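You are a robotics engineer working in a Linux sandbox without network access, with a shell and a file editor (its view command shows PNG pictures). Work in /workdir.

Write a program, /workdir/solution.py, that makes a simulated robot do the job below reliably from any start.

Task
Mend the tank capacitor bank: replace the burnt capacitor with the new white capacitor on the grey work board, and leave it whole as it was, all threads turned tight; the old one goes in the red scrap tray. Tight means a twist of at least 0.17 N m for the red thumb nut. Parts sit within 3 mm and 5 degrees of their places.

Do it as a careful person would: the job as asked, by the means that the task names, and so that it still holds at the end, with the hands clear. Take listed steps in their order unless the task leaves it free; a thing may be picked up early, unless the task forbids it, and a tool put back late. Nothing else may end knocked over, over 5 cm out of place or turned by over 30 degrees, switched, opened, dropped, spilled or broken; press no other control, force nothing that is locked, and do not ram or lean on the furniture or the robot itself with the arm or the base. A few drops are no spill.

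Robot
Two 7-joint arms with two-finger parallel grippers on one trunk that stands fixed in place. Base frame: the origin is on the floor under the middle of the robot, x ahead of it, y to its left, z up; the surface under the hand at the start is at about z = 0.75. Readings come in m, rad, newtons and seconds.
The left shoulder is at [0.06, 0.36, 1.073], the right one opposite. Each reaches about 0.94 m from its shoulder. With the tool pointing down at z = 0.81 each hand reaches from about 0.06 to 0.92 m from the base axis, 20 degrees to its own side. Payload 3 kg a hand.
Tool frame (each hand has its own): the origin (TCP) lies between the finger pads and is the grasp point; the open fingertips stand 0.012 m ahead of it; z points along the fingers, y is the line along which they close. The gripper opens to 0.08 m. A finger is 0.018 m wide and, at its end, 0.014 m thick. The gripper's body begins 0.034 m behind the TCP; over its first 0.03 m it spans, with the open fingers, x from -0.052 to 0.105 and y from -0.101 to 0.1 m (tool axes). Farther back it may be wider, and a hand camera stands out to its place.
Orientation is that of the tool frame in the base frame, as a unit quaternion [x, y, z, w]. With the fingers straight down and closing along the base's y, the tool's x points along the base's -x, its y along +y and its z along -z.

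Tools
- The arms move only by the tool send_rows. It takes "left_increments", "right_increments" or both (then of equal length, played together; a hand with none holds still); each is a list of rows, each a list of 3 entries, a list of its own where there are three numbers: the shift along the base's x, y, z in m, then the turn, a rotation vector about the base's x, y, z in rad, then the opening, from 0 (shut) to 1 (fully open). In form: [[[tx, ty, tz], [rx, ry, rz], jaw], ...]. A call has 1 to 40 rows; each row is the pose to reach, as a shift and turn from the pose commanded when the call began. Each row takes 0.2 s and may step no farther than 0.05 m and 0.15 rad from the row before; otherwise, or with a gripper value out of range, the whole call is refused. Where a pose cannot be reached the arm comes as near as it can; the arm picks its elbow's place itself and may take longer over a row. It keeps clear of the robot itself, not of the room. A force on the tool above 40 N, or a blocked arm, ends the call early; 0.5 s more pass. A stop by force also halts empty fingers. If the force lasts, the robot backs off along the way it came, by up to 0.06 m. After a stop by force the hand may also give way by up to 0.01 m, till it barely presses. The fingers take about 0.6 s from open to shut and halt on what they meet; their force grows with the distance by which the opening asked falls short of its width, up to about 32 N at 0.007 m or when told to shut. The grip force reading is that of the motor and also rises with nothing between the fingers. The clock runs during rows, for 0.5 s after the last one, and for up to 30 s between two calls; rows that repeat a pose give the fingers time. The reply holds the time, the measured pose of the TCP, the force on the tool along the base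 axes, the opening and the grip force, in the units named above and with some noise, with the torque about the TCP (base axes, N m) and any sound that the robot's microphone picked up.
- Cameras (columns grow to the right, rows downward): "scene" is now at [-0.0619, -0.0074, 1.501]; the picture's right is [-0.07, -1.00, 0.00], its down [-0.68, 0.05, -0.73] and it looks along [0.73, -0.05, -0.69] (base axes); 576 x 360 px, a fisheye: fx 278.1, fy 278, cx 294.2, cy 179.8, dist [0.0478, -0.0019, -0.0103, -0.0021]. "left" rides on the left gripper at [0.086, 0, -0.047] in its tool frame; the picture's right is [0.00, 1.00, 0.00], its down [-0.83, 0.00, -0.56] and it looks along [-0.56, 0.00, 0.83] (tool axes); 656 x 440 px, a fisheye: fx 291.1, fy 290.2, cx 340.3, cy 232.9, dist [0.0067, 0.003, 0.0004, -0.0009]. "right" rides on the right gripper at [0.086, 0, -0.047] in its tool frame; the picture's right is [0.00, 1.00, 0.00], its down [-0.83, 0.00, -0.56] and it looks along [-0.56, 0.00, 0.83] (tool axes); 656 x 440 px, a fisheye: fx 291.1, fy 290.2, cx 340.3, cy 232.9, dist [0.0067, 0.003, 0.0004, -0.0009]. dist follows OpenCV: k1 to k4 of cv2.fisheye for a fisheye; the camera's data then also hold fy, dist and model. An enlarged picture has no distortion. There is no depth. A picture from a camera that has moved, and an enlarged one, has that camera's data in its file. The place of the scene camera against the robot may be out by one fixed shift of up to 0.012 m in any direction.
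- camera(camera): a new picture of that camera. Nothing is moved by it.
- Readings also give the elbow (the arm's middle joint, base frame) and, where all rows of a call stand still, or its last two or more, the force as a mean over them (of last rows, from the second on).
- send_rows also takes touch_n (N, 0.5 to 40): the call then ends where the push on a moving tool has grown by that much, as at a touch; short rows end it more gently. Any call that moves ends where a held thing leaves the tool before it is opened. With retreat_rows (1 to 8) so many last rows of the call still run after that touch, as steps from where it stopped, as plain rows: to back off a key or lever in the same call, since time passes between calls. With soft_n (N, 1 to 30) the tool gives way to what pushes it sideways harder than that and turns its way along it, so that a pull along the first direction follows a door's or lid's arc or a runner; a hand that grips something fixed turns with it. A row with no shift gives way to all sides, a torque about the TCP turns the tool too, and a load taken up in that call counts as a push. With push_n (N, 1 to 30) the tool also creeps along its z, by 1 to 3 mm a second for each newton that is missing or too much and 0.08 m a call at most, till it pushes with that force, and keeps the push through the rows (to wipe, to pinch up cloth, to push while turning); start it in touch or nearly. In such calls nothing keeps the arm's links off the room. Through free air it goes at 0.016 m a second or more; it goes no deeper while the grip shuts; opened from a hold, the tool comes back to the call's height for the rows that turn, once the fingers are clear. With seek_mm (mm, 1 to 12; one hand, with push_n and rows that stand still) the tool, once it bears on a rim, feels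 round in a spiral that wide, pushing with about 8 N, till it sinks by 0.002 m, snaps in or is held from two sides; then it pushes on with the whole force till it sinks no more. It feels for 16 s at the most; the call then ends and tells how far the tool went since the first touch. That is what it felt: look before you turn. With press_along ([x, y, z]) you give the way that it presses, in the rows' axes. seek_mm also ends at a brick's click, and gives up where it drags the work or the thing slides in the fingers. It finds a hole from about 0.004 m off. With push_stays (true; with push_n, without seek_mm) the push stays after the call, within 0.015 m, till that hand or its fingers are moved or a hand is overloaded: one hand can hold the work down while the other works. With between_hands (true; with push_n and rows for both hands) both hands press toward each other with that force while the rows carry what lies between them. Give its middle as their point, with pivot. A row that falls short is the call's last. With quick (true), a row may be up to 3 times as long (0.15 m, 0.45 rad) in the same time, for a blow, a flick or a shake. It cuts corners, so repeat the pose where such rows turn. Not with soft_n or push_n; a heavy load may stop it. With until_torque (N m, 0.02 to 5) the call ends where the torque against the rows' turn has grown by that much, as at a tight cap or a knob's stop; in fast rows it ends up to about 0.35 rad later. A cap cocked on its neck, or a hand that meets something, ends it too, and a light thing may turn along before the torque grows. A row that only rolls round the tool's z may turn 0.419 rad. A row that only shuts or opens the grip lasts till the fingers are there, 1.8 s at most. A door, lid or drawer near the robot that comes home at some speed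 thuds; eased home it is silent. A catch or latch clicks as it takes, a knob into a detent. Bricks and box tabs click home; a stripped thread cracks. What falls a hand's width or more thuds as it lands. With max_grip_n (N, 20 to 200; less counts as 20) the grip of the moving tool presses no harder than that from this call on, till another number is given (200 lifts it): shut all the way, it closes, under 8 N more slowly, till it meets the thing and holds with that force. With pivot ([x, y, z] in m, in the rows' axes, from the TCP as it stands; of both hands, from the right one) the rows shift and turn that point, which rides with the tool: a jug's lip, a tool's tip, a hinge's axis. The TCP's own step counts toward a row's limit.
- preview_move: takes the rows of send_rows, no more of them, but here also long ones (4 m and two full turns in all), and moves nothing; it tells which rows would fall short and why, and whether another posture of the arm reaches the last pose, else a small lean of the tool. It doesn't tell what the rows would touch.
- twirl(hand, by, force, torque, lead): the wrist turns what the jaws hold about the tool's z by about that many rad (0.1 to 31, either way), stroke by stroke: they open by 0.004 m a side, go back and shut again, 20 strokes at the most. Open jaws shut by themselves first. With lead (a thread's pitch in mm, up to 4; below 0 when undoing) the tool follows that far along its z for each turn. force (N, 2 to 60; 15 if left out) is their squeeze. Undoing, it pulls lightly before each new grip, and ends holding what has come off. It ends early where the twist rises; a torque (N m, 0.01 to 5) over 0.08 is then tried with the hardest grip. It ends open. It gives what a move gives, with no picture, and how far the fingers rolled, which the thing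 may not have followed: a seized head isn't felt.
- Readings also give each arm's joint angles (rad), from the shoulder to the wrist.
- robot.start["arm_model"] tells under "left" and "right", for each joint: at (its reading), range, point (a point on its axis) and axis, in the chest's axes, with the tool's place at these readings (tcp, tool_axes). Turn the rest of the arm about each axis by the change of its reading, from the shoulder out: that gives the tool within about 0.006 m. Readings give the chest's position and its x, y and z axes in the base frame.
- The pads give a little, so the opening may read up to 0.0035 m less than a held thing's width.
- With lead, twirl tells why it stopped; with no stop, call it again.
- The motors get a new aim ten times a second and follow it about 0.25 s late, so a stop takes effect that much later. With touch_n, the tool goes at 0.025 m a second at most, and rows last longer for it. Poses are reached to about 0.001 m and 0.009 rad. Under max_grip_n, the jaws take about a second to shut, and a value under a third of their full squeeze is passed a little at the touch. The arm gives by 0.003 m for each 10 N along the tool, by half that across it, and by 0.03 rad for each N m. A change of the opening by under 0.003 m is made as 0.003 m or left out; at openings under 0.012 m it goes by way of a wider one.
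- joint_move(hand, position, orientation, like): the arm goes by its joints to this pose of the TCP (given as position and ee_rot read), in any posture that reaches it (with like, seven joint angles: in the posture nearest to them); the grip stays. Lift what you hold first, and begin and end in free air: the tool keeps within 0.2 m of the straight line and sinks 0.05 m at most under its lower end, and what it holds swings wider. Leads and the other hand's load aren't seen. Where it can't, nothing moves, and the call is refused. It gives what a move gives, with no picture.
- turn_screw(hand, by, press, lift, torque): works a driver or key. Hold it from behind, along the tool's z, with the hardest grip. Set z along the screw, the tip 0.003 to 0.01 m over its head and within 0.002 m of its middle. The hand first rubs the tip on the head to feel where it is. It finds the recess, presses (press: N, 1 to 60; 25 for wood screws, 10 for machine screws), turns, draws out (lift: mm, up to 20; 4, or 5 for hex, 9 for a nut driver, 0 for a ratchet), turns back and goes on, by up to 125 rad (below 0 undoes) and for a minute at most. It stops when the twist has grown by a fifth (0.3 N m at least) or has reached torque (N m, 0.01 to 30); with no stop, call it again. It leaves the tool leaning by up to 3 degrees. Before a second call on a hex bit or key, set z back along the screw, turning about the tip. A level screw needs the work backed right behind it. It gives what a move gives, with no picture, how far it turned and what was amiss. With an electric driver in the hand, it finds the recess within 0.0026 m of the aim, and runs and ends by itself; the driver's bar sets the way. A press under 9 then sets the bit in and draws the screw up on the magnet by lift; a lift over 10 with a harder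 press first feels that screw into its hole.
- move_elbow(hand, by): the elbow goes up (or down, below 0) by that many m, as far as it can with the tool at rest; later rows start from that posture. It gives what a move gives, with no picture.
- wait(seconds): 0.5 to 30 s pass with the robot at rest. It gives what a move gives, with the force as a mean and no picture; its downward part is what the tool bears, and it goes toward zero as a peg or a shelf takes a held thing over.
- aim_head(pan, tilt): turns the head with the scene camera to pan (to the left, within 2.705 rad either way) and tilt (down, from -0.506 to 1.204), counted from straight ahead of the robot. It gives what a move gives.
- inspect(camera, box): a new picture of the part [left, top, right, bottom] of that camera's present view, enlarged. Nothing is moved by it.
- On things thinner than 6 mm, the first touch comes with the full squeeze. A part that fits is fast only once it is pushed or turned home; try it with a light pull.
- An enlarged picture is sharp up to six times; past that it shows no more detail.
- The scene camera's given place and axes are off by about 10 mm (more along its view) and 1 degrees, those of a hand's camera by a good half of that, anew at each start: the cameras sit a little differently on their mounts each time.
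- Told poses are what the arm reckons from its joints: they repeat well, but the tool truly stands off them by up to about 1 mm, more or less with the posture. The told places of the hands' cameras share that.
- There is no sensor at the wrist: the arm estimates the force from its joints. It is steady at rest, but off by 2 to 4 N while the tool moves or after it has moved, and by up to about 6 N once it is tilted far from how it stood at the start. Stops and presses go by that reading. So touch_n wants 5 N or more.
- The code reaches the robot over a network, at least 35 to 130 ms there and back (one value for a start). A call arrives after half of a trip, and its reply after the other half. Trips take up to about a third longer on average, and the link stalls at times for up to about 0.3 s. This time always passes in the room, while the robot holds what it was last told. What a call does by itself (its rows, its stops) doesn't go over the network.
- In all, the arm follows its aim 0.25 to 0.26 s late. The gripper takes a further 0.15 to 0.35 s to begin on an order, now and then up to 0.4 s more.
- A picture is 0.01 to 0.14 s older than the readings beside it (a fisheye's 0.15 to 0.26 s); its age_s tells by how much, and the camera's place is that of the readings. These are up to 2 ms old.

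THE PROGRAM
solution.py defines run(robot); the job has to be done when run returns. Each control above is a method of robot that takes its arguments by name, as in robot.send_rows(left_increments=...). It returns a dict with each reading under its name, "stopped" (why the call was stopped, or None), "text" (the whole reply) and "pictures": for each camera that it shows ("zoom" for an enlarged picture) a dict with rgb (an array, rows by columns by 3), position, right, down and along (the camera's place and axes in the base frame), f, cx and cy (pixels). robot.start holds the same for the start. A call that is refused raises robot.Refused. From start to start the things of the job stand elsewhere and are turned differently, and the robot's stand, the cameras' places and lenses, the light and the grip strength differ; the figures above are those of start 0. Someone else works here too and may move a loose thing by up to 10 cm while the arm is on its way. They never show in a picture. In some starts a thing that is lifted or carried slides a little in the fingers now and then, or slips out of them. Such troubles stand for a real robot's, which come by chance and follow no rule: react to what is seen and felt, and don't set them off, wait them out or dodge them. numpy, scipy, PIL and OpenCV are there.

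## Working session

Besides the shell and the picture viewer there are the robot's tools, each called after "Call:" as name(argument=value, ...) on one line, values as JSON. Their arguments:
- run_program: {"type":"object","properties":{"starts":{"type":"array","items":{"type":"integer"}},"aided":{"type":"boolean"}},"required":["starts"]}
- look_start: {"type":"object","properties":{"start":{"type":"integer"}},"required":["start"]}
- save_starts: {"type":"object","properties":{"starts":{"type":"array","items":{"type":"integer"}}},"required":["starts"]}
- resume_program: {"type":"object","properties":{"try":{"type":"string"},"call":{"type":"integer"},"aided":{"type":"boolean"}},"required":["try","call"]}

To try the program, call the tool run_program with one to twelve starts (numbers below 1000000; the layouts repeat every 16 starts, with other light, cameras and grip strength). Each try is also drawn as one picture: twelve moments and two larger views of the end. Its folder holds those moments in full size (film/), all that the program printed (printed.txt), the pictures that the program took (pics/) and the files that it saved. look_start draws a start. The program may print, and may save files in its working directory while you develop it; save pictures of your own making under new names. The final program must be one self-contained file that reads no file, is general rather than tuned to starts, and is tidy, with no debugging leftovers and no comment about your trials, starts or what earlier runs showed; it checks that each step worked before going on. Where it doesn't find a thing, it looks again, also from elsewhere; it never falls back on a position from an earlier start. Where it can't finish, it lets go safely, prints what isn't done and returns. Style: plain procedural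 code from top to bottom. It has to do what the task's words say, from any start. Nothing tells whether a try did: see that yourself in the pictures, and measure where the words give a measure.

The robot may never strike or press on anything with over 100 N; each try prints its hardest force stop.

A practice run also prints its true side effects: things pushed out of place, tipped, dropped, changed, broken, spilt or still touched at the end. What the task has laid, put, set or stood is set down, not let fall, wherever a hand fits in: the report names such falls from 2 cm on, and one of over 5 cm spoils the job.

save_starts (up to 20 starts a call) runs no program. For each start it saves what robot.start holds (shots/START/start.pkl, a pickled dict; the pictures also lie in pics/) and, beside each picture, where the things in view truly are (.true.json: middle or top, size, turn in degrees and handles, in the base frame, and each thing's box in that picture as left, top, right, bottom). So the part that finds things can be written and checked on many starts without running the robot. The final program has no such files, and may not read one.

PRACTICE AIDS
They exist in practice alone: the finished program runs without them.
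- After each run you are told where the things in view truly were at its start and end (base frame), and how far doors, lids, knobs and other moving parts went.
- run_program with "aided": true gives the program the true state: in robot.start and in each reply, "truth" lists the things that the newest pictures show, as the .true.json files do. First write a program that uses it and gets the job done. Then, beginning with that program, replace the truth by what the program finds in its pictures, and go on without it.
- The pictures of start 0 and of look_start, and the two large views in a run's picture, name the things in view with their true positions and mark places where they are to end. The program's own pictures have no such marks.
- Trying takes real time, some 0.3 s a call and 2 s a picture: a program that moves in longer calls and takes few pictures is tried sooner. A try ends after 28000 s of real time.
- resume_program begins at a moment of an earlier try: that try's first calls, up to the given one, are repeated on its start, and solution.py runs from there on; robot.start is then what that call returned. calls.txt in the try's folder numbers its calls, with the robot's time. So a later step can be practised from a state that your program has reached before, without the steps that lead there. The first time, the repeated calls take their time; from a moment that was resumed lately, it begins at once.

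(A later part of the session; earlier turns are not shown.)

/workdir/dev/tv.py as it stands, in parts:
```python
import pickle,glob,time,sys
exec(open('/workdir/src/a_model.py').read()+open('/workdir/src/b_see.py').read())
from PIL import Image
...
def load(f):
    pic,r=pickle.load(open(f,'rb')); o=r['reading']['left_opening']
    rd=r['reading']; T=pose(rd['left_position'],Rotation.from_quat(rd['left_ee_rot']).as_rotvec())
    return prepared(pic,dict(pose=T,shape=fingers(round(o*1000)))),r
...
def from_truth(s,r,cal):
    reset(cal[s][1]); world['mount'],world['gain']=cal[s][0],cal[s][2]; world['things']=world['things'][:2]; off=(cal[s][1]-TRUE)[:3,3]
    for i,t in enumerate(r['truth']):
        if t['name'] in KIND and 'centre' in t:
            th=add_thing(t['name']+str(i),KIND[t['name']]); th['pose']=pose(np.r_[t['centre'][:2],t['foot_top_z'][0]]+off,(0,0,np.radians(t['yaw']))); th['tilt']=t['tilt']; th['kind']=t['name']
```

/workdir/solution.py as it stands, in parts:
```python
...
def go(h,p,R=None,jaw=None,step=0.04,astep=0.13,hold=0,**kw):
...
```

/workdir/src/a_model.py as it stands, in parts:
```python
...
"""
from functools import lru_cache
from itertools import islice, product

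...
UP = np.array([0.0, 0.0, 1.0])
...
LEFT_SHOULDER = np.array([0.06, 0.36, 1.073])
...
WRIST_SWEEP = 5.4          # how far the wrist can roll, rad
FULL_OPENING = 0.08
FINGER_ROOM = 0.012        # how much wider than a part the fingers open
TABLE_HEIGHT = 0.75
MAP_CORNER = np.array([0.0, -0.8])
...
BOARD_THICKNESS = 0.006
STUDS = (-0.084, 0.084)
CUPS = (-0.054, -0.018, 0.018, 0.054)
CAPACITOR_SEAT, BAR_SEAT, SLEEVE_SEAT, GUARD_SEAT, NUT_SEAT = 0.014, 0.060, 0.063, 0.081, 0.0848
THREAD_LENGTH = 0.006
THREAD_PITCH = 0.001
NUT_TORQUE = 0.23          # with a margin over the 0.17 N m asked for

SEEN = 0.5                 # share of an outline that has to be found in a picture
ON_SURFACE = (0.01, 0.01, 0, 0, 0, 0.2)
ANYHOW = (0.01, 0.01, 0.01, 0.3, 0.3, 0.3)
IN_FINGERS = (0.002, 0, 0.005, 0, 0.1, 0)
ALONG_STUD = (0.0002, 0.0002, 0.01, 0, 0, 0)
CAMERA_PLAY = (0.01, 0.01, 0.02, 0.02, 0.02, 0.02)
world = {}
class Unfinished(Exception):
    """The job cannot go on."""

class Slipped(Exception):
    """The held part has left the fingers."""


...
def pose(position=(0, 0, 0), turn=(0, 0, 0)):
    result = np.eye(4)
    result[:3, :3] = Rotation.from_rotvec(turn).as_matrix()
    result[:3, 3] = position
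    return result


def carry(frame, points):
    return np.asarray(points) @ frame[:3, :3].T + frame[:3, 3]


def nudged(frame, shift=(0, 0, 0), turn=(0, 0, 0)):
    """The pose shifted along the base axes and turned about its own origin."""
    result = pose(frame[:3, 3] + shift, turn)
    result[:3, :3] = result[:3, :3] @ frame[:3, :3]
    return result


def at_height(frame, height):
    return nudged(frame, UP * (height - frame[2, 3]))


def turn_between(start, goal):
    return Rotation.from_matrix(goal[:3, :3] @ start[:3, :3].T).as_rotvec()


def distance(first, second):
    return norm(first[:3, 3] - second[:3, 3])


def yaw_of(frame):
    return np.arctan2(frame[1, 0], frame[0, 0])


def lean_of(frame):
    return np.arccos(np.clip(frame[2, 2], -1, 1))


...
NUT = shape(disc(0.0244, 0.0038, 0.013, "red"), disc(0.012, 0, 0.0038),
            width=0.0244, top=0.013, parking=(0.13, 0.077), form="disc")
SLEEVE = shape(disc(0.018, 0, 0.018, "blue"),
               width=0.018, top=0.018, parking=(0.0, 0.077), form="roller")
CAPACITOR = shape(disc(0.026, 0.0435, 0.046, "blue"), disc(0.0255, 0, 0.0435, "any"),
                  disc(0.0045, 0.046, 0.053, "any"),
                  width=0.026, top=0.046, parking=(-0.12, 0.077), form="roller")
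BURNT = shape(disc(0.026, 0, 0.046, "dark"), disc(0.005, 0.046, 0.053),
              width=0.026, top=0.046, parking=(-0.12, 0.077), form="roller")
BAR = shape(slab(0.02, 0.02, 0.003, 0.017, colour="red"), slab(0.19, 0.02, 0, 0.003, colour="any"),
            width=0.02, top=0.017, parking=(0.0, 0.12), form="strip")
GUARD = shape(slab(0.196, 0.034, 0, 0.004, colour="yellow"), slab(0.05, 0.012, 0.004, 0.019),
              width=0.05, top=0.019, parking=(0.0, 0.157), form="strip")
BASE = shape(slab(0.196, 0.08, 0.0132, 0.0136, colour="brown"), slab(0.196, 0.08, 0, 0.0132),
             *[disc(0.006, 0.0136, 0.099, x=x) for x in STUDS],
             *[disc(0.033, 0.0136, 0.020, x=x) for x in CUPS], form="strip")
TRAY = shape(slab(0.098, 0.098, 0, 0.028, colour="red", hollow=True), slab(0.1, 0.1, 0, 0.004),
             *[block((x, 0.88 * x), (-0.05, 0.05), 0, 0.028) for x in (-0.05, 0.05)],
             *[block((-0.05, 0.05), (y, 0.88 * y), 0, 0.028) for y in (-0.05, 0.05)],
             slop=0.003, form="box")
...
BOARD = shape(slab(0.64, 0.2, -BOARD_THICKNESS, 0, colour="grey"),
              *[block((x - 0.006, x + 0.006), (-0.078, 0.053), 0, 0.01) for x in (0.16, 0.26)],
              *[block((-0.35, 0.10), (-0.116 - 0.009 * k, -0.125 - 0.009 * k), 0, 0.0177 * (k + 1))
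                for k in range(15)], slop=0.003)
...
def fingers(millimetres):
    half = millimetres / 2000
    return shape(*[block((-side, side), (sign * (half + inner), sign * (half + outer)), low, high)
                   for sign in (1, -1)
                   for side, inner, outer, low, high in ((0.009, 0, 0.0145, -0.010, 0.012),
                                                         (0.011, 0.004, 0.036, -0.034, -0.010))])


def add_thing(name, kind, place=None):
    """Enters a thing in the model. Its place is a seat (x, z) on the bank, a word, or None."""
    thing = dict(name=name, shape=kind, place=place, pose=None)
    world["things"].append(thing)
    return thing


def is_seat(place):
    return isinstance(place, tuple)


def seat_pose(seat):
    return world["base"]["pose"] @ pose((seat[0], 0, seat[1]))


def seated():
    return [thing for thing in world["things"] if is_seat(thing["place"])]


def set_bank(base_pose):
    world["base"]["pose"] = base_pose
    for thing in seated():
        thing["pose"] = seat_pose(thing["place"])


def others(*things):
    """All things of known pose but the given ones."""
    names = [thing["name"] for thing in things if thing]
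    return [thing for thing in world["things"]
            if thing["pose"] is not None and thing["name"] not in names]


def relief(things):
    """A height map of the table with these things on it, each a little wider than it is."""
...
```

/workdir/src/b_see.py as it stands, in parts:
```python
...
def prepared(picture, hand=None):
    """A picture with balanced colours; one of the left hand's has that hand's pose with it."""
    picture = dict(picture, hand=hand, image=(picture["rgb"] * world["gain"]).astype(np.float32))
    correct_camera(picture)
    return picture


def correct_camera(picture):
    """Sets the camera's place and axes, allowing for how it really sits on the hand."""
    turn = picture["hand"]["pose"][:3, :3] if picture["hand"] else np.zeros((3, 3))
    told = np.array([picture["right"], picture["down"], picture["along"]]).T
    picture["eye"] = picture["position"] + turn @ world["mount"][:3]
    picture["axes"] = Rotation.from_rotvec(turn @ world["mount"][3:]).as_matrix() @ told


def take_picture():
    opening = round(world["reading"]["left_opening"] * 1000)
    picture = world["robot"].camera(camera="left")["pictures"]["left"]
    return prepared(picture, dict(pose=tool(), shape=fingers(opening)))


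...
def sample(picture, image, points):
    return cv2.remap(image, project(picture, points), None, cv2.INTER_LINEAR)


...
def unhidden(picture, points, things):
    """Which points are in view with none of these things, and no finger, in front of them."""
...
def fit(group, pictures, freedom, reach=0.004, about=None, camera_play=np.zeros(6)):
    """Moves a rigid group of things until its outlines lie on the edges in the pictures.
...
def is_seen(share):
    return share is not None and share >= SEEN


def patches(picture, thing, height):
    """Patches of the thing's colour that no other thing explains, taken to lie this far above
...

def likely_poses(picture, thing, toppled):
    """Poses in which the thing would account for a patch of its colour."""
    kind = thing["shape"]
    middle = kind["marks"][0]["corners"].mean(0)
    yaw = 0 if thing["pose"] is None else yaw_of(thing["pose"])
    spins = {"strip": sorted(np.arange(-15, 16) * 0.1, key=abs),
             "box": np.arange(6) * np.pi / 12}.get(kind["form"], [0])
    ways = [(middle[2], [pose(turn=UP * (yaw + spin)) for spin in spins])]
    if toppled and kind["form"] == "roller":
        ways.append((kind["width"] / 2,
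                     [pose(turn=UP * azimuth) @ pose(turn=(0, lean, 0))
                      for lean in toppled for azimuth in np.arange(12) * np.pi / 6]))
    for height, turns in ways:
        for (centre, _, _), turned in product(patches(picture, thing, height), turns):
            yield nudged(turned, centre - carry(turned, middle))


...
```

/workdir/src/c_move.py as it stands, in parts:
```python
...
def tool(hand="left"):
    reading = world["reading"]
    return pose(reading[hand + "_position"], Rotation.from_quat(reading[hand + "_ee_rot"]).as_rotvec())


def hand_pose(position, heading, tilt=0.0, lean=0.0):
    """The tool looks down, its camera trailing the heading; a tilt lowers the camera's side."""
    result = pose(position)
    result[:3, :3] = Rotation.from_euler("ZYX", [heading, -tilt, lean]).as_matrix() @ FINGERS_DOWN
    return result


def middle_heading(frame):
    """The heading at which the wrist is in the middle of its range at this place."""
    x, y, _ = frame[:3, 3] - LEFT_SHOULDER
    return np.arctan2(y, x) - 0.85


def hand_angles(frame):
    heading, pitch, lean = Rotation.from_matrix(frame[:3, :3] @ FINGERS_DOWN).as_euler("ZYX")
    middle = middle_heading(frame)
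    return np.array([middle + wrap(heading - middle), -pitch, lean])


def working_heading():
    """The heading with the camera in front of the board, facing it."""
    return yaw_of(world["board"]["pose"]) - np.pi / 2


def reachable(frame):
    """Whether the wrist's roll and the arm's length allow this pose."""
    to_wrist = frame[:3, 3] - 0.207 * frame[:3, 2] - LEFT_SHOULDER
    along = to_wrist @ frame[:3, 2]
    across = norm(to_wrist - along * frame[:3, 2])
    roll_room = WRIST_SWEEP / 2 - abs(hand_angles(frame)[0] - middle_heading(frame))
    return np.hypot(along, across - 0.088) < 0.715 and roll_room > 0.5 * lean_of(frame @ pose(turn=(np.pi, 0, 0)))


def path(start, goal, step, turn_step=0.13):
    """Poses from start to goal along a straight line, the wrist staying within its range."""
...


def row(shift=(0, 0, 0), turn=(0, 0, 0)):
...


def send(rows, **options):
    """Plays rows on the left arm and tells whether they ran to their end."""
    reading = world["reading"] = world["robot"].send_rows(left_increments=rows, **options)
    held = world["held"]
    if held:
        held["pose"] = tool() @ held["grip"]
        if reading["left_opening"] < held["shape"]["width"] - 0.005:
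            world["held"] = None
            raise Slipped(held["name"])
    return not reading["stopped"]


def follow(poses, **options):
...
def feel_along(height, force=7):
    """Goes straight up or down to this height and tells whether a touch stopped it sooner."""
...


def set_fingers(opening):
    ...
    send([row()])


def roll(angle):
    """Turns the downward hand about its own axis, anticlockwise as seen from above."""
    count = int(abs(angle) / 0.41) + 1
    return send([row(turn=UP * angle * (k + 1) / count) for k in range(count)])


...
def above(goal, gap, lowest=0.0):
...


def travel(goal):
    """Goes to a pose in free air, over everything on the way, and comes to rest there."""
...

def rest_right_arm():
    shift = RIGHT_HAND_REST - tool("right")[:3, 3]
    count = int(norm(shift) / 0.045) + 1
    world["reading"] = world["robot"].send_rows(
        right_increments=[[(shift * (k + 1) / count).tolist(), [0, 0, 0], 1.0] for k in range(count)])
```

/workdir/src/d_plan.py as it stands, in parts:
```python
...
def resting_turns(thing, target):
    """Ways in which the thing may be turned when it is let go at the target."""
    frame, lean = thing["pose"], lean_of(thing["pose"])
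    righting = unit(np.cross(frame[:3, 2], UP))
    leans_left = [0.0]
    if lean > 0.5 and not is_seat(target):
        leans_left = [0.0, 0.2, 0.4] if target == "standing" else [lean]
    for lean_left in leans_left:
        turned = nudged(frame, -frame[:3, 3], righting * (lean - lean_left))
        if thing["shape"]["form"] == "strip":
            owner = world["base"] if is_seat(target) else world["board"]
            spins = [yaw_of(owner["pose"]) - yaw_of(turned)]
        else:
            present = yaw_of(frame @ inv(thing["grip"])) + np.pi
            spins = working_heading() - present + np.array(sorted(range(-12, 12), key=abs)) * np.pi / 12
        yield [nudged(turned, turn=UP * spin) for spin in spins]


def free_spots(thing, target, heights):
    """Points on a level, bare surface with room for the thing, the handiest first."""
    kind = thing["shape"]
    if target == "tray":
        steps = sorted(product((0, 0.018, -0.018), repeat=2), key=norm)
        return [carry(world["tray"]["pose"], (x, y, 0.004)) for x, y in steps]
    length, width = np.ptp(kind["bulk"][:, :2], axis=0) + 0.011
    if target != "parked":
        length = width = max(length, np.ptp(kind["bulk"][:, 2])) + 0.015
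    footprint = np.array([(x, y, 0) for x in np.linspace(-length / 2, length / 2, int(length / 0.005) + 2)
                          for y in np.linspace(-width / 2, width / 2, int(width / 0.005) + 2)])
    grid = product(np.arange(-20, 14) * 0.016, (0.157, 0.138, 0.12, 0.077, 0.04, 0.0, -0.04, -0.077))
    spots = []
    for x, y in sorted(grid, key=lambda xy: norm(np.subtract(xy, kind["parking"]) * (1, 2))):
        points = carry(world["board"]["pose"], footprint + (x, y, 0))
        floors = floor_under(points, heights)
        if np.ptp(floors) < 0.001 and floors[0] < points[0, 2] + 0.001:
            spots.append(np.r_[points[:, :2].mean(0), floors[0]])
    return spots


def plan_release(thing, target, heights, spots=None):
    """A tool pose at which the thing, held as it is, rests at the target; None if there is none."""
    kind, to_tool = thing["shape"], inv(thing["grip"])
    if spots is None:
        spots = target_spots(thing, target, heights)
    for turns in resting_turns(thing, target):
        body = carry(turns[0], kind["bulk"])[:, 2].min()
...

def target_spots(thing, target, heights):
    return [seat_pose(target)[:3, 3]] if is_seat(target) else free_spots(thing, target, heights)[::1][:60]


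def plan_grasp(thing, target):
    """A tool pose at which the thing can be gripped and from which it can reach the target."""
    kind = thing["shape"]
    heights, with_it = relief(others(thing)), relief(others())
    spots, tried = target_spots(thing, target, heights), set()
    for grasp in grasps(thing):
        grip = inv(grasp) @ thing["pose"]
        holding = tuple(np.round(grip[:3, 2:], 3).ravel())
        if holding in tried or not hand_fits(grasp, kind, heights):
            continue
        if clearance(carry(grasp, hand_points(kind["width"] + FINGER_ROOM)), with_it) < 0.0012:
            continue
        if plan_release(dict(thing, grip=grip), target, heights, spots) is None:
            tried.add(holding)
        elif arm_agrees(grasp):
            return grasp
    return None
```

```bash
cd /workdir && sed -n 139,146p runs/009_start0/log.txt; cat > dev/t6.py <<'E'
exec(open('/workdir/dev/tv.py').read())
cal=pickle.load(open('dev/cal.pkl','rb'))
for key,name in (('guard','yellow guard'),('bar','copper bus bar')):
  for free in ((0.001,0.001,0.005,0.02,0.03,0.02),(0.001,0,0.005,0,0,0.02),(0,0,0.005,0,0,0)):
    out=[]
    for s in (2,6,7,9,13):
        for f in sorted(glob.glob(f'runs/007_start{s}/p*_{key}_aim.pkl')+glob.glob(f'runs/007_start{s}/p*_{key}_prelay.pkl')):
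            r=pickle.load(open(f,'rb'))[1]; from_truth(s,r,cal); p,r=load(f); T=p['hand']['pose']
            c=[t for t in world['things'] if t.get('kind')==name and distance(t['pose'],T)<0.04]
            if not c: continue
            t=c[0]; true=t['pose'].copy(); true[:3,:3]=pose(turn=UP*(yaw_of(T)+np.pi*1.5))[:3,:3]
            nom=true.copy(); nom[:2,3]=T[:2,3]
            F,share=fit([dict(t,pose=nom)],[p],free,reach=0.0025,about=T)
            D=inv(nom)@F; B,bs=fit([world['base']],[p],(0.003,0.003,0,0,0,0.03)); E=inv(world['base']['pose'])@B
            out.append(np.r_[D[:3,3]*1e3,np.degrees(turn_between(np.eye(4),D)),share or 0,(inv(nom)@true)[:2,3]*1e3,E[:2,3]*1e3,np.degrees(yaw_of(E)),bs or 0,f.endswith('aim.pkl')])
    out=np.array(out); np.set_printoptions(linewidth=200,suppress=True); print(key,free)
    if free[1]: print(out.round(2))
    print('  mean',out.mean(0).round(2)[:7],'std',out.std(0).round(2)[:7])
E
python3 dev/t6.py
```

```text
fingers rolled: 0.14
strokes: 2
stopped: the twist at the wrist rose to the torque asked for
STATE twirled [0.703, -0.002, 0.847] -129.0 base [0.763, 0.056, 0.806] -136.0 guard [0.763, 0.057, 0.846] 0
go left [ 0.7042 -0.0027  0.89  ] -> [0.7038, -0.0027, 0.8902] [-0.3, 0.4, -0.8] None t 184.4
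guard (0.001, 0.001, 0.005, 0.02, 0.03, 0.02)
[[-0.18 -0.14  0.08  0.8   0.09  0.2   1.    0.4   0.98  0.    0.   -0.    0.    0.  ]
 [-0.18  1.17 -0.19 -0.58 -0.13  0.52  0.79 -0.72  1.83 -0.57 -0.69  0.22  0.89  1.  ]
 [-0.47 -0.05  0.11  0.58  0.07 -0.19  1.   -0.97  0.02  0.    0.    0.    0.    0.  ]
 [-0.2  -1.56 -0.08  0.72  0.03  0.03  1.   -0.61 -1.19 -0.13  0.67  0.4   1.    1.  ]
 [ 0.34  0.67  0.24  0.18 -0.17 -0.06  1.    0.19  0.66 -0.   -0.   -0.    0.    0.  ]
 [ 0.15 -0.23  0.13  0.76 -0.21  0.34  1.    0.54 -0.39  0.13  0.61  0.15  0.97  1.  ]
 [-0.12 -1.15 -0.3   0.36  0.03 -0.23  1.   -1.24 -1.36  0.    0.    0.    0.    0.  ]
 [-0.42 -1.28  0.44  0.6  -0.05  0.08  1.   -1.03 -1.15 -0.3   0.27  0.16  1.    1.  ]
 [ 0.03  0.74  0.09  0.43 -0.01 -0.14  1.    0.09  0.88  0.   -0.    0.    0.    0.  ]
 [ 0.14  0.54 -0.29  0.68  0.13 -0.34  1.   -0.55  0.81  0.06  0.79  0.24  1.    1.  ]]
  mean [-0.09 -0.13  0.02  0.45 -0.02  0.02  0.98] std [0.24 0.89 0.23 0.39 0.11 0.26 0.06]
guard (0.001, 0, 0.005, 0, 0, 0.02)
  mean [-0.   -0.3  -0.06 -0.    0.   -0.01  0.98] std [0.   0.93 0.2  0.   0.   0.21 0.07]
guard (0, 0, 0.005, 0, 0, 0)
  mean [-0.    0.    0.07  0.   -0.   -0.    0.98] std [0.   0.   0.73 0.   0.   0.   0.07]
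bar (0.001, 0.001, 0.005, 0.02, 0.03, 0.02)
[[-0.47 -0.69  0.22  6.24  0.03  0.49  1.   -0.02  0.84  0.    0.   -0.    0.    0.  ]
 [-0.61  0.19  0.4   0.07 -0.06  0.41  0.92 -0.62 -0.19  0.    0.    0.    0.    0.  ]
 [-0.62 -1.18  0.7   0.55 -0.12  0.16  0.98 -1.04 -0.2   0.08  0.16  0.34  0.96  1.  ]
 [ 0.4  -1.21 -0.23  1.08 -0.03 -0.48  0.92  0.75 -0.61 -0.   -0.   -0.    0.    0.  ]
 [ 0.43 -0.71 -0.37  0.32 -0.07  0.13  0.96  0.76 -0.74 -0.11  0.6   0.08  0.96  1.  ]
 [-0.31 -1.14  0.1   0.24  0.03 -0.07  0.81 -0.75 -1.01  0.28  4.06  0.22  0.79  0.  ]
 [ 0.1  -1.03  0.67  0.16  0.02  0.03  1.   -0.25 -1.08  0.1   0.41  0.13  0.9   1.  ]
 [-0.04 -0.95  0.3   4.37  0.08 -0.09  0.73 -0.55  1.09  0.   -0.    0.    0.    0.  ]
 [ 0.01  0.26 -0.26  0.33 -0.05  0.42  0.94 -0.34  0.46 -0.12  0.38  0.25  0.93  1.  ]]
  mean [-0.12 -0.72  0.17  1.48 -0.02  0.11  0.92] std [0.38 0.53 0.37 2.11 0.06 0.29 0.09]
bar (0.001, 0, 0.005, 0, 0, 0.02)
  mean [ 0.   -0.82  0.    0.   -0.    0.05  0.97] std [0.   0.6  0.44 0.   0.   0.29 0.04]
bar (0, 0, 0.005, 0, 0, 0)
  mean [-0.    0.    0.43 -0.    0.   -0.    0.97] std [0.   0.   0.66 0.   0.   0.   0.03]
```

```bash
cd /workdir && python3 - <<'E'
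import re
a=open('src/a_model.py').read()
a=a.replace('''IN_FINGERS = (0.002, 0, 0.005, 0, 0.1, 0)
''','''ROUND_IN_FINGERS = (0, 0, 0.005, 0, 0, 0)
STRIP_IN_FINGERS = (0.001, 0, 0.005, 0, 0, 0.02)
''')
a=a.replace('''class Slipped(Exception):
    """The held part has left the fingers."""
''','''class Astray(Exception):
    """The part being handled is not where the model has it."""
''')
a=a.replace('''def add_thing(name, kind, place=None):
    """Enters a thing in the model. Its place is a seat (x, z) on the bank, a word, or None."""
    thing = dict(name=name, shape=kind, place=place, pose=None)
''','''def add_thing(name, kind, place="loose"):
    """Enters a thing in the model. Its place is a seat (x, z) on the bank, or a word."""
    thing = dict(name=name, shape=kind, place=place, seat=place, pose=None, seen=False)
''')
open('src/a_model.py','w').write(a)

b=open('src/b_see.py').read()
i=b.index('def likely_poses')
b=b[:i]+'''def likely_poses(picture, thing, leans):
    """Poses in which the thing would account for a patch of its colour."""
    kind = thing["shape"]
    middle = kind["marks"][0]["corners"].mean(0)
    yaw = 0 if thing["pose"] is None else yaw_of(thing["pose"])
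    spins = {"strip": sorted(np.arange(-15, 16) * 0.1, key=abs),
             "box": np.arange(6) * np.pi / 12}.get(kind["form"], [0])
    ways = [(middle[2], [pose(turn=UP * (yaw + spin)) for spin in spins])]
    for lean in leans if kind["form"] == "roller" else ():
        ways.append((middle[2] * np.cos(lean) + kind["width"] / 2 * np.sin(lean),
                     [pose(turn=UP * azimuth) @ pose(turn=(0, lean, 0))
                      for azimuth in np.arange(12) * np.pi / 6]))
    for height, turns in ways:
        for (centre, _, _), turned in product(patches(picture, thing, height), turns):
            yield nudged(turned, centre - carry(turned, middle))


def search(thing, pictures, within=np.inf, leans=(), freedom=ON_SURFACE):
    """The pose within this distance of the thing's last that explains the pictures best, and its
    share. leans lists the ways in which the thing may have toppled."""
    best, best_share = None, 0.0
    for guess in likely_poses(pictures[0], thing, leans):
        if thing["pose"] is None or distance(guess, thing["pose"]) < within:
            found, share = fit([dict(thing, pose=guess)], pictures, freedom, reach=0.009)
            if share is not None and share > best_share:
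                best, best_share = found, share
            if best_share > 0.9 and not leans:
                break
    return best, best_share
'''
open('src/b_see.py','w').write(b)

c=open('src/c_move.py').read()
c=c.replace('''            world["held"] = None
            raise Slipped(held["name"])''','''            world["held"] = None
            raise Astray("it slipped out of the fingers")''')
c=c.replace('< 0.715 and','< 0.717 and')
c=c.replace('''def roll(angle):
    """Turns the downward hand about its own axis, anticlockwise as seen from above."""
    count = int(abs(angle) / 0.41) + 1
    return send([row(turn=UP * angle * (k + 1) / count) for k in range(count)])
''','''def roll(opening, rise, angle):
    """Sets the fingers, then the height, then turns the downward hand anticlockwise from above."""
    world["opening"] = float(opening)
    count = int(abs(angle) / 0.4) + 1
    send([row()] + [row(UP * rise, UP * angle * k / count) for k in range(count + 1)])
''')
c=c.replace('''def rest_right_arm():''','''def go_over(spot, height, aside=0.0):
    """Brings the tool this high above the table and as nearly over the spot as the arm can."""
    offset = np.r_[spot[:2], world["table"]] - LEFT_SHOULDER
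    for share in np.linspace(1, 0.6, 21):
        view = hand_pose(LEFT_SHOULDER + offset * (share, share, 1), working_heading() + aside)
        view = above(view, 0.02, world["table"] + height)
        if reachable(view):
            travel(view)
            return


def rest_right_arm():''')
open('src/c_move.py','w').write(c)

d=open('src/d_plan.py').read()
d=d.replace('''        leans_left = [0.0, 0.2, 0.4] if target == "standing" else [lean]''','''        leans_left = [0.0, 0.2, 0.4] if target == "parked" else [lean]''')
d=d.replace('''    if target != "parked":
        length = width''','''    if lean_of(thing["pose"]) > 0.5:
        length = width''')
d=d.replace('''    kind = thing["shape"]
    if target == "tray":''','''    kind = thing["shape"]
    if is_seat(target):
        return [seat_pose(target)[:3, 3]]
    if target == "tray":''')
d=d.replace('''def free_spots(thing, target, heights):
    """Points on a level, bare surface with room for the thing, the handiest first."""''','''def free_spots(thing, target, heights):
    """Points at which the thing could rest at the target, the handiest first."""''')
d=d.replace('''    return spots


def plan_release(thing, target, heights, spots=None):
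    """A tool pose at which the thing, held as it is, rests at the target; None if there is none."""
    kind, to_tool = thing["shape"], inv(thing["grip"])
    if spots is None:
        spots = target_spots(thing, target, heights)
''','''    return spots[:60]


def plan_release(thing, target):
    """A tool pose at which the thing, held as it is, rests at the target; None if there is none."""
    heights = relief(others(thing))
    return release_at(thing, target, free_spots(thing, target, heights), heights)


def release_at(thing, target, spots, heights):
    kind, to_tool = thing["shape"], inv(thing["grip"])
''')
d=d.replace('''def target_spots(thing, target, heights):
    return [seat_pose(target)[:3, 3]] if is_seat(target) else free_spots(thing, target, heights)[::1][:60]


''','')
d=d.replace('target_spots(thing, target, heights), set()','free_spots(thing, target, heights), set()')
d=d.replace('plan_release(dict(thing, grip=grip), target, heights, spots) is None','release_at(dict(thing, grip=grip), target, spots, heights) is None')
d+='''

def plan_turn(nut, end):
    """The tool pose round a nut on its stud, with the wrist at one end (1 or -1) of its range."""
    spot = nudged(nut["pose"], UP * (NUT["top"] + 0.0012))
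    return hand_pose(spot[:3, 3], middle_heading(spot) + end * WRIST_SWEEP / 2)


'''
open('src/d_plan.py','w').write(d.rstrip('\n')+'\n\n\n')
E
cat > src/e_track.py <<'E'
# ---------------------------------------------------------------- keeping track

def observe():
    """Takes a picture and brings the load, the bank and the loose things near by up to date."""
    picture = take_picture()
    if world["held"]:
        track_load(picture)
    x, y, z = carry(inv(world["base"]["pose"]), tool()[:3, 3])
    if abs(x) < 0.11 and abs(y) < 0.04 and z < 0.18 and not track_bank(picture):
        refind_bank()
    for thing in others():
        if thing["place"] in ("loose", "parked"):
            thing["seen"] = norm(thing["pose"][:3, 3] - picture["eye"]) < 0.3 and track(thing, picture)
    return picture


def track_load(picture):
    """Measures how far the held part has slid in the fingers."""
    held = world["held"]
    freedom = STRIP_IN_FINGERS if held["shape"]["form"] == "strip" else ROUND_IN_FINGERS
    best, best_score = held["pose"], SEEN
    for slide in (0, 0.003, 0.006):
        guess = tool() @ pose(UP * slide) @ held["grip"]
        found, share = fit([dict(held, pose=guess)], [picture], freedom, reach=0.0025, about=tool())
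        score = (share or 0) - 10 * distance(found, held["pose"])
        if score > best_score:
            best, best_score = found, score
    held["pose"], held["grip"] = best, inv(tool()) @ best


def track_bank(picture):
    """Follows the bank's base; false if it should show in the picture and does not."""
    found, share = fit([world["base"]], [picture], (0.003, 0.003, 0, 0, 0, 0.03), reach=0.005)
    if is_seen(share):
        set_bank(found)
    return share is None or is_seen(share)


def refind_bank():
    last = world["base"]["pose"]
    go_over(last[:3, 3], 0.25)
    picture = take_picture()
    best, best_share = None, SEEN
    for x, y in sorted(product(np.arange(-3, 4) * 0.035, repeat=2), key=norm):
        for spin in (0, 0.3, -0.3):
            set_bank(nudged(last, (x, y, 0), UP * spin))
            found, share = fit([world["base"]] + seated(), [picture], ON_SURFACE, reach=0.025)
            if (share or 0) > best_share:
                best, best_share = found, share
        if best_share > 0.7:
            break
    set_bank(last if best is None else best)
    if best is None:
        raise Unfinished("the bank cannot be found")


def track(thing, picture):
    """Follows a loose thing, also if it has been moved, and tells whether it was seen."""
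    found, share = fit([thing], [picture], ON_SURFACE)
    if share is not None and share < SURE:
        elsewhere, better = search(thing, [picture], within=0.13)
        if better > max(SURE, share + 0.2):
            found, share = elsewhere, better
    if is_seen(share):
        thing["pose"] = found
    return is_seen(share)


def height_on_stud(thing, picture):
    """How high above the board a seated part really sits; None if it is not seen there."""
    best, best_share = None, SEEN
    for rise in (0, 0.003, -0.003, 0.006, -0.006, 0.01):
        found, share = fit([dict(thing, pose=nudged(thing["pose"], UP * rise))], [picture], ALONG_STUD,
                           reach=0.0025)
        if (share or 0) > best_share + 0.03:
            best, best_share = found[2, 3] - world["base"]["pose"][2, 3], share
    return best


def find(thing):
    """Looks for a thing from one viewpoint after another, and makes sure of it from close by."""
    last = thing["pose"]
    thing["pose"], thing["place"] = None, "loose"
    views = [(carry(world["board"]["pose"], (x, y, 0)), 0.22, aside)
             for y, aside in ((0.05, 0), (-0.02, -2.5)) for x in (-0.05, -0.23, 0.13)]
    if last is not None:
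        views = [(last[:3, 3], 0.17, aside) for aside in (0, -2.0)] + views
    for spot, height, aside in views:
        go_over(spot, height, aside)
        picture = observe()
        guess, share = search(dict(thing, pose=last), [picture], leans=(np.pi / 2, 0.8))
        if is_seat(thing["seat"]) and is_seen(share_on_seat(thing, [picture])):
            if examine(thing, seat_pose(thing["seat"])):
                return
        if is_seen(share) and examine(thing, guess):
            return
    raise Unfinished(f"the {thing['name']} cannot be found")


def share_on_seat(thing, pictures):
    if any(other["place"] == thing["seat"] for other in seated()):
        return None
    return fit([dict(thing, pose=seat_pose(thing["seat"]))], pictures, (0.001, 0.001, 0.001, 0, 0, 0))[1]


def examine(thing, guess):
    """Settles a thing's pose from two close views, and tells whether it is really there."""
    pictures = []
    for aside in (0, -np.pi / 2):
        go_over(guess[:3, 3], 0.13, aside)
        pictures.append(observe())
    trial = dict(thing, pose=guess)
    resting, resting_share = search(trial, pictures, 0.06, (np.pi / 2,))
    askew, askew_share = max(search(trial, pictures, 0.06, (np.pi / 2, 0.8), ANYHOW),
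                             fit([trial], pictures, ANYHOW, reach=0.009), key=lambda found: found[1] or 0)
    options = [(resting_share, resting, "loose"), ((askew_share or 0) - 0.1, askew, "loose")]
    if is_seat(thing["seat"]):
        options.append(((share_on_seat(thing, pictures) or 0) + 0.1, seat_pose(thing["seat"]), thing["seat"]))
    share, found, place = max(options, key=lambda option: option[0])
    if is_seen(share):
        thing["pose"], thing["place"] = found, place
    return is_seen(share)


E
cat > src/f_handle.py <<'E'
# ---------------------------------------------------------------- handling

def aim(plan, thing, target, gap):
    """Hovers over the planned pose until a fresh look no longer changes the plan."""
    goal = plan(thing, target)
    for _ in range(4):
        if goal is None:
            break
        travel(above(goal, gap, world["table"] + 0.08 * (not world["held"])))
        world["picture"] = observe()
        previous, goal = goal, plan(thing, target)
        if goal is not None and distance(goal, previous) < 0.004 and norm(turn_between(goal, previous)) < 0.1:
            break
    return goal


def sink(height):
    """Lowers the tool to this height or to a touch, and tells how far above the height it ends."""
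    if feel_along(height) and tool()[2, 3] > height + 0.003:
        feel_along(height, force=9)
    return tool()[2, 3] - height


def rise_clear():
    travel(above(tool(), 0.03))


def surround(thing, grasp):
    """Lowers the open fingers round the thing."""
    if grasp is None or not (is_seat(thing["place"]) or thing["seen"]):
        raise Astray("it is not where it was")
    travel(above(grasp, 0.03))
    if sink(grasp[2, 3]) > 0.003:
        raise Astray("the fingers met something on their way to it")


def check_grip(thing):
    if abs(world["reading"]["left_opening"] - thing["shape"]["width"] + 0.001) > 0.003:
        raise Astray("the fingers did not close on it")


def lift(thing):
    """Takes up the gripped thing and draws it clear of all that it sits on."""
    thing["place"], world["held"] = "held", thing
    clear = above(tool(), 0.005)[2, 3]
    if feel_along(clear, force=15) and feel_along(clear, force=20):
        raise Astray("it is stuck")


def pick(thing, target):
    world["opening"] = thing["shape"]["width"] + FINGER_ROOM
    grasp = aim(plan_grasp, thing, target, 0.05)
    surround(thing, grasp)
    set_fingers(0)
    check_grip(thing)
    # The pads centre the thing and square it up; in the other directions it stays where it was.
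    missed = inv(tool()) @ grasp
    thing["grip"] = (pose(missed[:3, 3] * (1, 0, 1), turn_between(pose(), missed) * (0, 1, 0))
                     @ inv(grasp) @ thing["pose"])
    lift(thing)


def let_go(thing):
    world["held"] = None
    set_fingers(thing["shape"]["width"] + FINGER_ROOM)
    rise_clear()


def put(thing, target):
    """Sets the held thing down at the target; false, and still holding it, if it does not go there."""
    for offset in SEAT_OFFSETS if is_seat(target) else [(0, 0)] * 3:
        release = aim(plan_release, thing, target, 0.014)
        if release is None:
            return False
        if target == "tray" and not world["tray"]["seen"]:
            find(world["tray"])
            continue
        release = release @ pose((*offset, 0))
        travel(above(release, 0.004))
        gap = sink(release[2, 3] - OVERSHOOT) - OVERSHOOT
        if 0.001 - OVERSHOOT < gap < (0.003 if is_seat(target) else 0.005):
            let_go(thing)
            check_placed(thing, target)
            return True
        feel_along(above(release, 0.005)[2, 3], force=20)
    return False


def check_placed(thing, target):
    """Makes sure by a picture that the thing has stayed where it was let go."""
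    if is_seat(target):
        thing["place"], thing["pose"] = target, seat_pose(target)
        height = height_on_stud(thing, observe())
        if height is not None and abs(height - target[1]) < 0.003:
            return
    else:
        if target == "parked":
            thing["pose"] = nudged(thing["pose"], turn=np.cross(thing["pose"][:3, 2], UP))
        thing["place"] = "parked"
        observe()
        if thing["seen"]:
            thing["place"] = "tray" if target == "tray" else "parked"
            return
    find(thing)
    if not is_at(thing, target):
        raise Astray("it did not stay where it was put")


def is_at(thing, target):
    if target == "tray":
        return np.abs(carry(inv(world["tray"]["pose"]), thing["pose"][:3, 3])).max() < 0.045
    return thing["place"] == target or not is_seat(target)


def take(thing, target):
    """Takes the thing up, and tells where it can go: the target, or else a place on the way."""
    if thing["shape"] is NUT and is_seat(thing["place"]):
        unscrew(thing)
        return target
    for step in (target, "parked", "aside"):
        if plan_grasp(thing, step) is not None:
            pick(thing, step)
            return step
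    raise Unfinished(f"the fingers cannot get round the {thing['name']}")


def transfer(thing, target):
    """Moves a part to a seat on the bank, to the tray, or to a free spot ("parked")."""
    for _ in range(7):
        try:
            step = take(thing, target)
            if put(thing, step):
                if step == target:
                    return
            elif not (put(thing, "parked") or put(thing, "aside")):
                raise Unfinished(f"there is no place to put the {thing['name']} down")
        except Astray as trouble:
            print(f"Looking for the {thing['name']} again: {trouble}.")
            let_go(thing)
            world["robot"].wait(seconds=1.5)
            find(thing)
    raise Unfinished(f"the {thing['name']} does not go where it belongs")


# ---------------------------------------------------------------- the nuts

def stroke(nut, way):
    """Grips the nut and turns it by a sweep of the wrist: 1 undoes it, -1 presses it on."""
    roll(0, min(way, 0) * NUT_PRESS, way * WRIST_SWEEP)
    check_grip(nut)
    x, height = nut["place"]
    nut["place"] = (x, float(np.clip(height + way * STROKE_LEAD, NUT_SEAT, NUT_START)))
    nut["pose"] = seat_pose(nut["place"])


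def swing_back(nut, way):
    """Opens the fingers and turns them back for the next stroke, level with the nut."""
    roll(NUT["width"] + FINGER_ROOM, plan_turn(nut, -way)[2, 3] - tool()[2, 3], -way * WRIST_SWEEP)


def unscrew(nut):
    """Turns the nut until it follows a light pull, and lifts it off."""
    world["opening"] = NUT["width"] + FINGER_ROOM
    surround(nut, aim(plan_turn, nut, -1, 0.04))
    for _ in range(14):
        stroke(nut, 1)
        if nut["place"][1] > NUT_START - 0.0003:
            nut["grip"], start = inv(tool()) @ nudged(nut["pose"], centring(nut)), tool()
            send([row(UP * 0.004)] * 3)
            if tool()[2, 3] - start[2, 3] > 0.0025:
                lift(nut)
                return
            send([row(UP * -0.004)])
        swing_back(nut, 1)
    rise_clear()
    raise Unfinished(f"the {nut['name']} does not come off")


def centring(nut):
    return (tool() - nut["pose"])[:3, 3] * (1, 1, 0)


def run_down(nut):
    """Turns the nut down its stud until it is about to bear on the guard."""
    for _ in range(4):
        world["opening"] = NUT["width"] + FINGER_ROOM
        grasp = aim(plan_turn, nut, 1, 0.04)
        height = height_on_stud(nut, world["picture"])
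        if height is not None:
            nut["place"] = (nut["place"][0], float(np.clip(height, NUT_SEAT, NUT_START)))
            nut["pose"] = seat_pose(nut["place"])
        strokes = int((nut["place"][1] - NUT_SEAT - 0.0005) / STROKE_LEAD)
        if strokes <= 0:
            return
        surround(nut, at_height(grasp, plan_turn(nut, 1)[2, 3]))
        for _ in range(strokes):
            stroke(nut, -1)
            swing_back(nut, -1)
        rise_clear()
    raise Unfinished(f"the {nut['name']} does not run down its thread")


def tighten(nut):
    """Turns the nut until it no longer gives under the twist asked for."""
    world["opening"] = NUT["width"] + FINGER_ROOM
    surround(nut, aim(plan_turn, nut, 1, 0.04))
    for _ in range(6):
        stroke(nut, -1)
        roll(NUT["width"] + FINGER_ROOM, plan_turn(nut, 1)[2, 3] - tool()[2, 3], WRIST_SWEEP / 2)
        reply = world["reading"] = world["robot"].twirl(
            hand="left", by=1.5, force=60, torque=NUT_TORQUE, lead=THREAD_PITCH * 1000)
        rolled = re.search(r"fingers rolled: (\S+)", reply["text"])
        if "stopped:" in reply["text"] and rolled and abs(float(rolled[1])) < 0.3:
            rise_clear()
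            return
        roll(NUT["width"] + FINGER_ROOM, 0, hand_angles(plan_turn(nut, 1))[0] - hand_angles(tool())[0])
    rise_clear()
    raise Unfinished(f"the {nut['name']} does not get tight")


E
cat > src/g_run.py <<'E'
# ---------------------------------------------------------------- the job

def spot_bank():
    """A rough pose of the bank, from its long yellow guard."""
    pictures = [prepared(picture) for picture in world["robot"].start["pictures"].values()]
    for y in (0.3, 0.05, -0.15, None):
        for picture in pictures:
            for middle, length, yaw in patches(picture, dict(name="", shape=GUARD), GUARD_SEAT + 0.01):
                if 0.14 < length < 0.26:
                    rough = pose(np.r_[middle[:2], world["table"] + BOARD_THICKNESS], UP * yaw)
                    return rough if rough[:2, 1] @ middle[:2] < 0 else nudged(rough, turn=UP * np.pi)
        if y is not None:
            travel(hand_pose((0.6, y, 1.1), 0))
            pictures = [take_picture()]
    raise Unfinished("the bank cannot be found")


def balance_colours(picture):
    """Scales the colours so that the work board comes out a middle grey."""
    points = carry(world["board"]["pose"], list(product(np.linspace(-0.25, 0.25, 40), (0.06, 0.07, 0.08), [0])))
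    points = points[unhidden(picture, points, others())]
    world["gain"] = world["gain"] * 0.55 / np.median(sample(picture, picture["image"], points[None])[0], 0)


def survey_bank(guard, nuts):
    """Measures the bank, and how the camera sits on the hand, from several sides."""
    rough = world["board"]["pose"] = spot_bank()
    set_bank(rough)
    go_over(carry(rough, (-0.06, 0.03, 0)), 0.25)
    picture = take_picture()
    found, _ = search(guard, [picture], within=0.13)
    if found is not None:
        world["board"]["pose"] = nudged(found, UP * -GUARD_SEAT)
        set_bank(world["board"]["pose"])
    balance_colours(picture)
    pictures = [prepared(picture, picture["hand"])]
    for x, aside in ((0.07, 0), (-0.084, 0), (-0.084, np.pi / 2), (0, -np.pi / 2), (None, None)):
        found, share = fit([world["base"], guard, *nuts], pictures, (0.02, 0.02, 0, 0, 0, 0.1),
                           reach=0.016, camera_play=CAMERA_PLAY)
        set_bank(found)
        if x is not None:
            go_over(carry(found, (x, 0, 0)), 0.15, aside)
            pictures.append(take_picture())
    if not is_seen(share):
        raise Unfinished("the bank does not look as expected")
    return pictures


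def gauge_height(nut):
    """Touches the top of a nut, and moves the whole model to the height that this shows."""
    world["opening"] = NUT["width"] / 2
    top = nut["pose"][2, 3] + NUT["top"] + FINGERTIP
    travel(hand_pose(np.r_[nut["pose"][:2, 3], top + 0.03], working_heading()))
    sink(top - 0.03)
    error = tool()[2, 3] - top
    rise_clear()
    if abs(error) > 0.025:
        raise Unfinished("the bank does not stand where it seemed to")
    world["table"] += error
    world["mount"][2] -= error
    for thing in others():
        thing["pose"] = nudged(thing["pose"], UP * error)


def darkest(capacitors, pictures):
    """The capacitor whose side looks darkest."""
    levels = []
    for capacitor in capacitors:
        angles, heights = np.meshgrid(np.linspace(0.6, 2.5, 12), np.linspace(0.012, 0.036, 8))
        side = np.c_[0.013 * np.cos(angles.ravel()), 0.013 * np.sin(angles.ravel()), heights.ravel()]
        points = carry(capacitor["pose"], side)
        levels.append(np.median(np.concatenate([
            sample(picture, picture["image"], points[None])[0, unhidden(picture, points, others())].min(1)
            for picture in pictures])))
    if not min(levels) < 0.6 * sorted(levels)[1]:
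        raise Unfinished("no capacitor looks burnt")
    return capacitors[np.argmin(levels)]


def spot(thing, pictures):
    """Finds a loose thing in the pictures at hand, or else by looking round."""
    found, share = max((search(thing, [picture]) for picture in pictures), key=lambda result: result[1])
    if share > SURE:
        thing["pose"] = found
    else:
        find(thing)


def mend(to_do):
    world["board"] = add_thing("work board", BOARD, "fixed")
    world["base"] = add_thing("bank", BASE, "fixed")
    capacitors = [add_thing(f"capacitor {k + 1}", CAPACITOR, (x, CAPACITOR_SEAT)) for k, x in enumerate(CUPS)]
    bar = add_thing("bus bar", BAR, (0, BAR_SEAT))
    sleeves = [add_thing(f"sleeve {k + 1}", SLEEVE, (x, SLEEVE_SEAT)) for k, x in enumerate(STUDS)]
    guard = add_thing("guard", GUARD, (0, GUARD_SEAT))
    nuts = [add_thing(f"nut {k + 1}", NUT, (x, NUT_SEAT)) for k, x in enumerate(STUDS)]
    world["tray"] = add_thing("scrap tray", TRAY)
    new = add_thing("new capacitor", CAPACITOR)

    rest_right_arm()
    pictures = survey_bank(guard, nuts)
    gauge_height(nuts[0])
    for picture in pictures:
        correct_camera(picture)
    board, share = fit([world["board"]], pictures[:3], (0.03, 0.03, 0, 0, 0, 0.1), reach=0.04)
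    if not is_seen(share):
        raise Unfinished("the work board cannot be found")
    world["board"]["pose"] = board
    burnt = darkest(capacitors, pictures)
    burnt.update(name="burnt capacitor", shape=BURNT)
    spot(world["tray"], pictures)
    spot(new, pictures)
    new["seat"] = burnt["seat"]
    for nut in nuts:
        nut["seat"] = (nut["seat"][0], NUT_START)

    stack = [*nuts, guard, *sleeves, bar]
    for part in stack:
        transfer(part, "parked")
    to_do.pop(0)
    transfer(burnt, "tray")
    to_do.pop(0)
    transfer(new, new["seat"])
    to_do.pop(0)
    for part in reversed(stack):
        transfer(part, part["seat"])
    to_do.pop(0)
    # Both nuts are run down before either is tightened, lest the first one lever the stack.
    for nut in nuts:
        run_down(nut)
    for nut in nuts[::-1] * 2:
        tighten(nut)
    to_do.pop(0)


def withdraw():
    """Sets down whatever is still held, and takes the hand clear of the work."""
    held = world["held"]
    try:
        if held and not (put(held, "parked") or put(held, "aside")):
            sink(world["table"])
    except (Unfinished, Astray) as trouble:
        print(f"The {held['name']} may not be where it was meant to rest: {trouble}.")
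    world["held"] = None
    set_fingers(min(world["reading"]["left_opening"] + FINGER_ROOM, FULL_OPENING))
    feel_along(max(tool()[2, 3], world["table"] + 0.15), force=20)
    follow(path(tool(), at_height(tool(), max(tool()[2, 3], world["table"] + 0.25)), 0.035))


def run(robot):
    world.clear()
    world.update(robot=robot, reading=robot.start, things=[], held=None, opening=0.04,
                 table=TABLE_HEIGHT, mount=np.zeros(6), gain=np.full(3, 1 / 255))
    to_do = ["taking the bank apart", "putting the burnt capacitor in the tray",
             "fitting the new capacitor", "putting the bank together", "tightening the nuts"]
    try:
        mend(to_do)
        print("The bank is mended.")
    except (Unfinished, Astray, robot.Refused) as trouble:
        print(f"Stopped: {trouble}. Not done: {', '.join(to_do)}.")
    withdraw()
E
python3 - <<'E'
a=open('/workdir/src/a_model.py').read()
a=a.replace('from functools import lru_cache\nfrom itertools import islice, product','import re\nfrom functools import lru_cache\nfrom itertools import product')
a=a.replace('''FULL_OPENING = 0.08
''','''FULL_OPENING = 0.08
FINGERTIP = 0.012          # how far the fingertips stand ahead of the tool's origin
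''')
a=a.replace('''THREAD_LENGTH = 0.006
THREAD_PITCH = 0.001
''','''NUT_START = NUT_SEAT + 0.006   # where a nut rests on the beginning of the thread
THREAD_PITCH = 0.001
STROKE_LEAD = THREAD_PITCH * WRIST_SWEEP / (2 * np.pi)
NUT_PRESS = 0.0012         # how far the hand presses a nut down while turning it on
''')
a=a.replace('''
SEEN = 0.5                 # share of an outline that has to be found in a picture
''','''OVERSHOOT = 0.008          # how far below its expected rest a part is felt for
SEAT_OFFSETS = ((0, 0), (0, 0), (0.0012, 0), (-0.0012, 0), (0.0024, 0), (-0.0024, 0), (0, 0.0012), (0, -0.0012))

SEEN, SURE = 0.5, 0.7      # shares of an outline found in a picture
''')
open('/workdir/src/a_model.py','w').write(a)
E
cat > build.py <<'E'
import sys,glob
src=''.join(open(f).read().rstrip('\n')+'\n\n\n' for f in sorted(glob.glob('/workdir/src/[a-z]_*.py'))).rstrip('\n')+'\n'
open('/workdir/pure.py','w').write(src)
if len(sys.argv)>1:
    tail=''.join('\n\n'+open(f).read() for f in sys.argv[1:] if f!='pure')
    open('/workdir/solution.py','w').write(src+tail)
print(len(src.split('\n')),'lines')
E
python3 build.py && python3 -c "import pure"
```

```text
1274 lines
```

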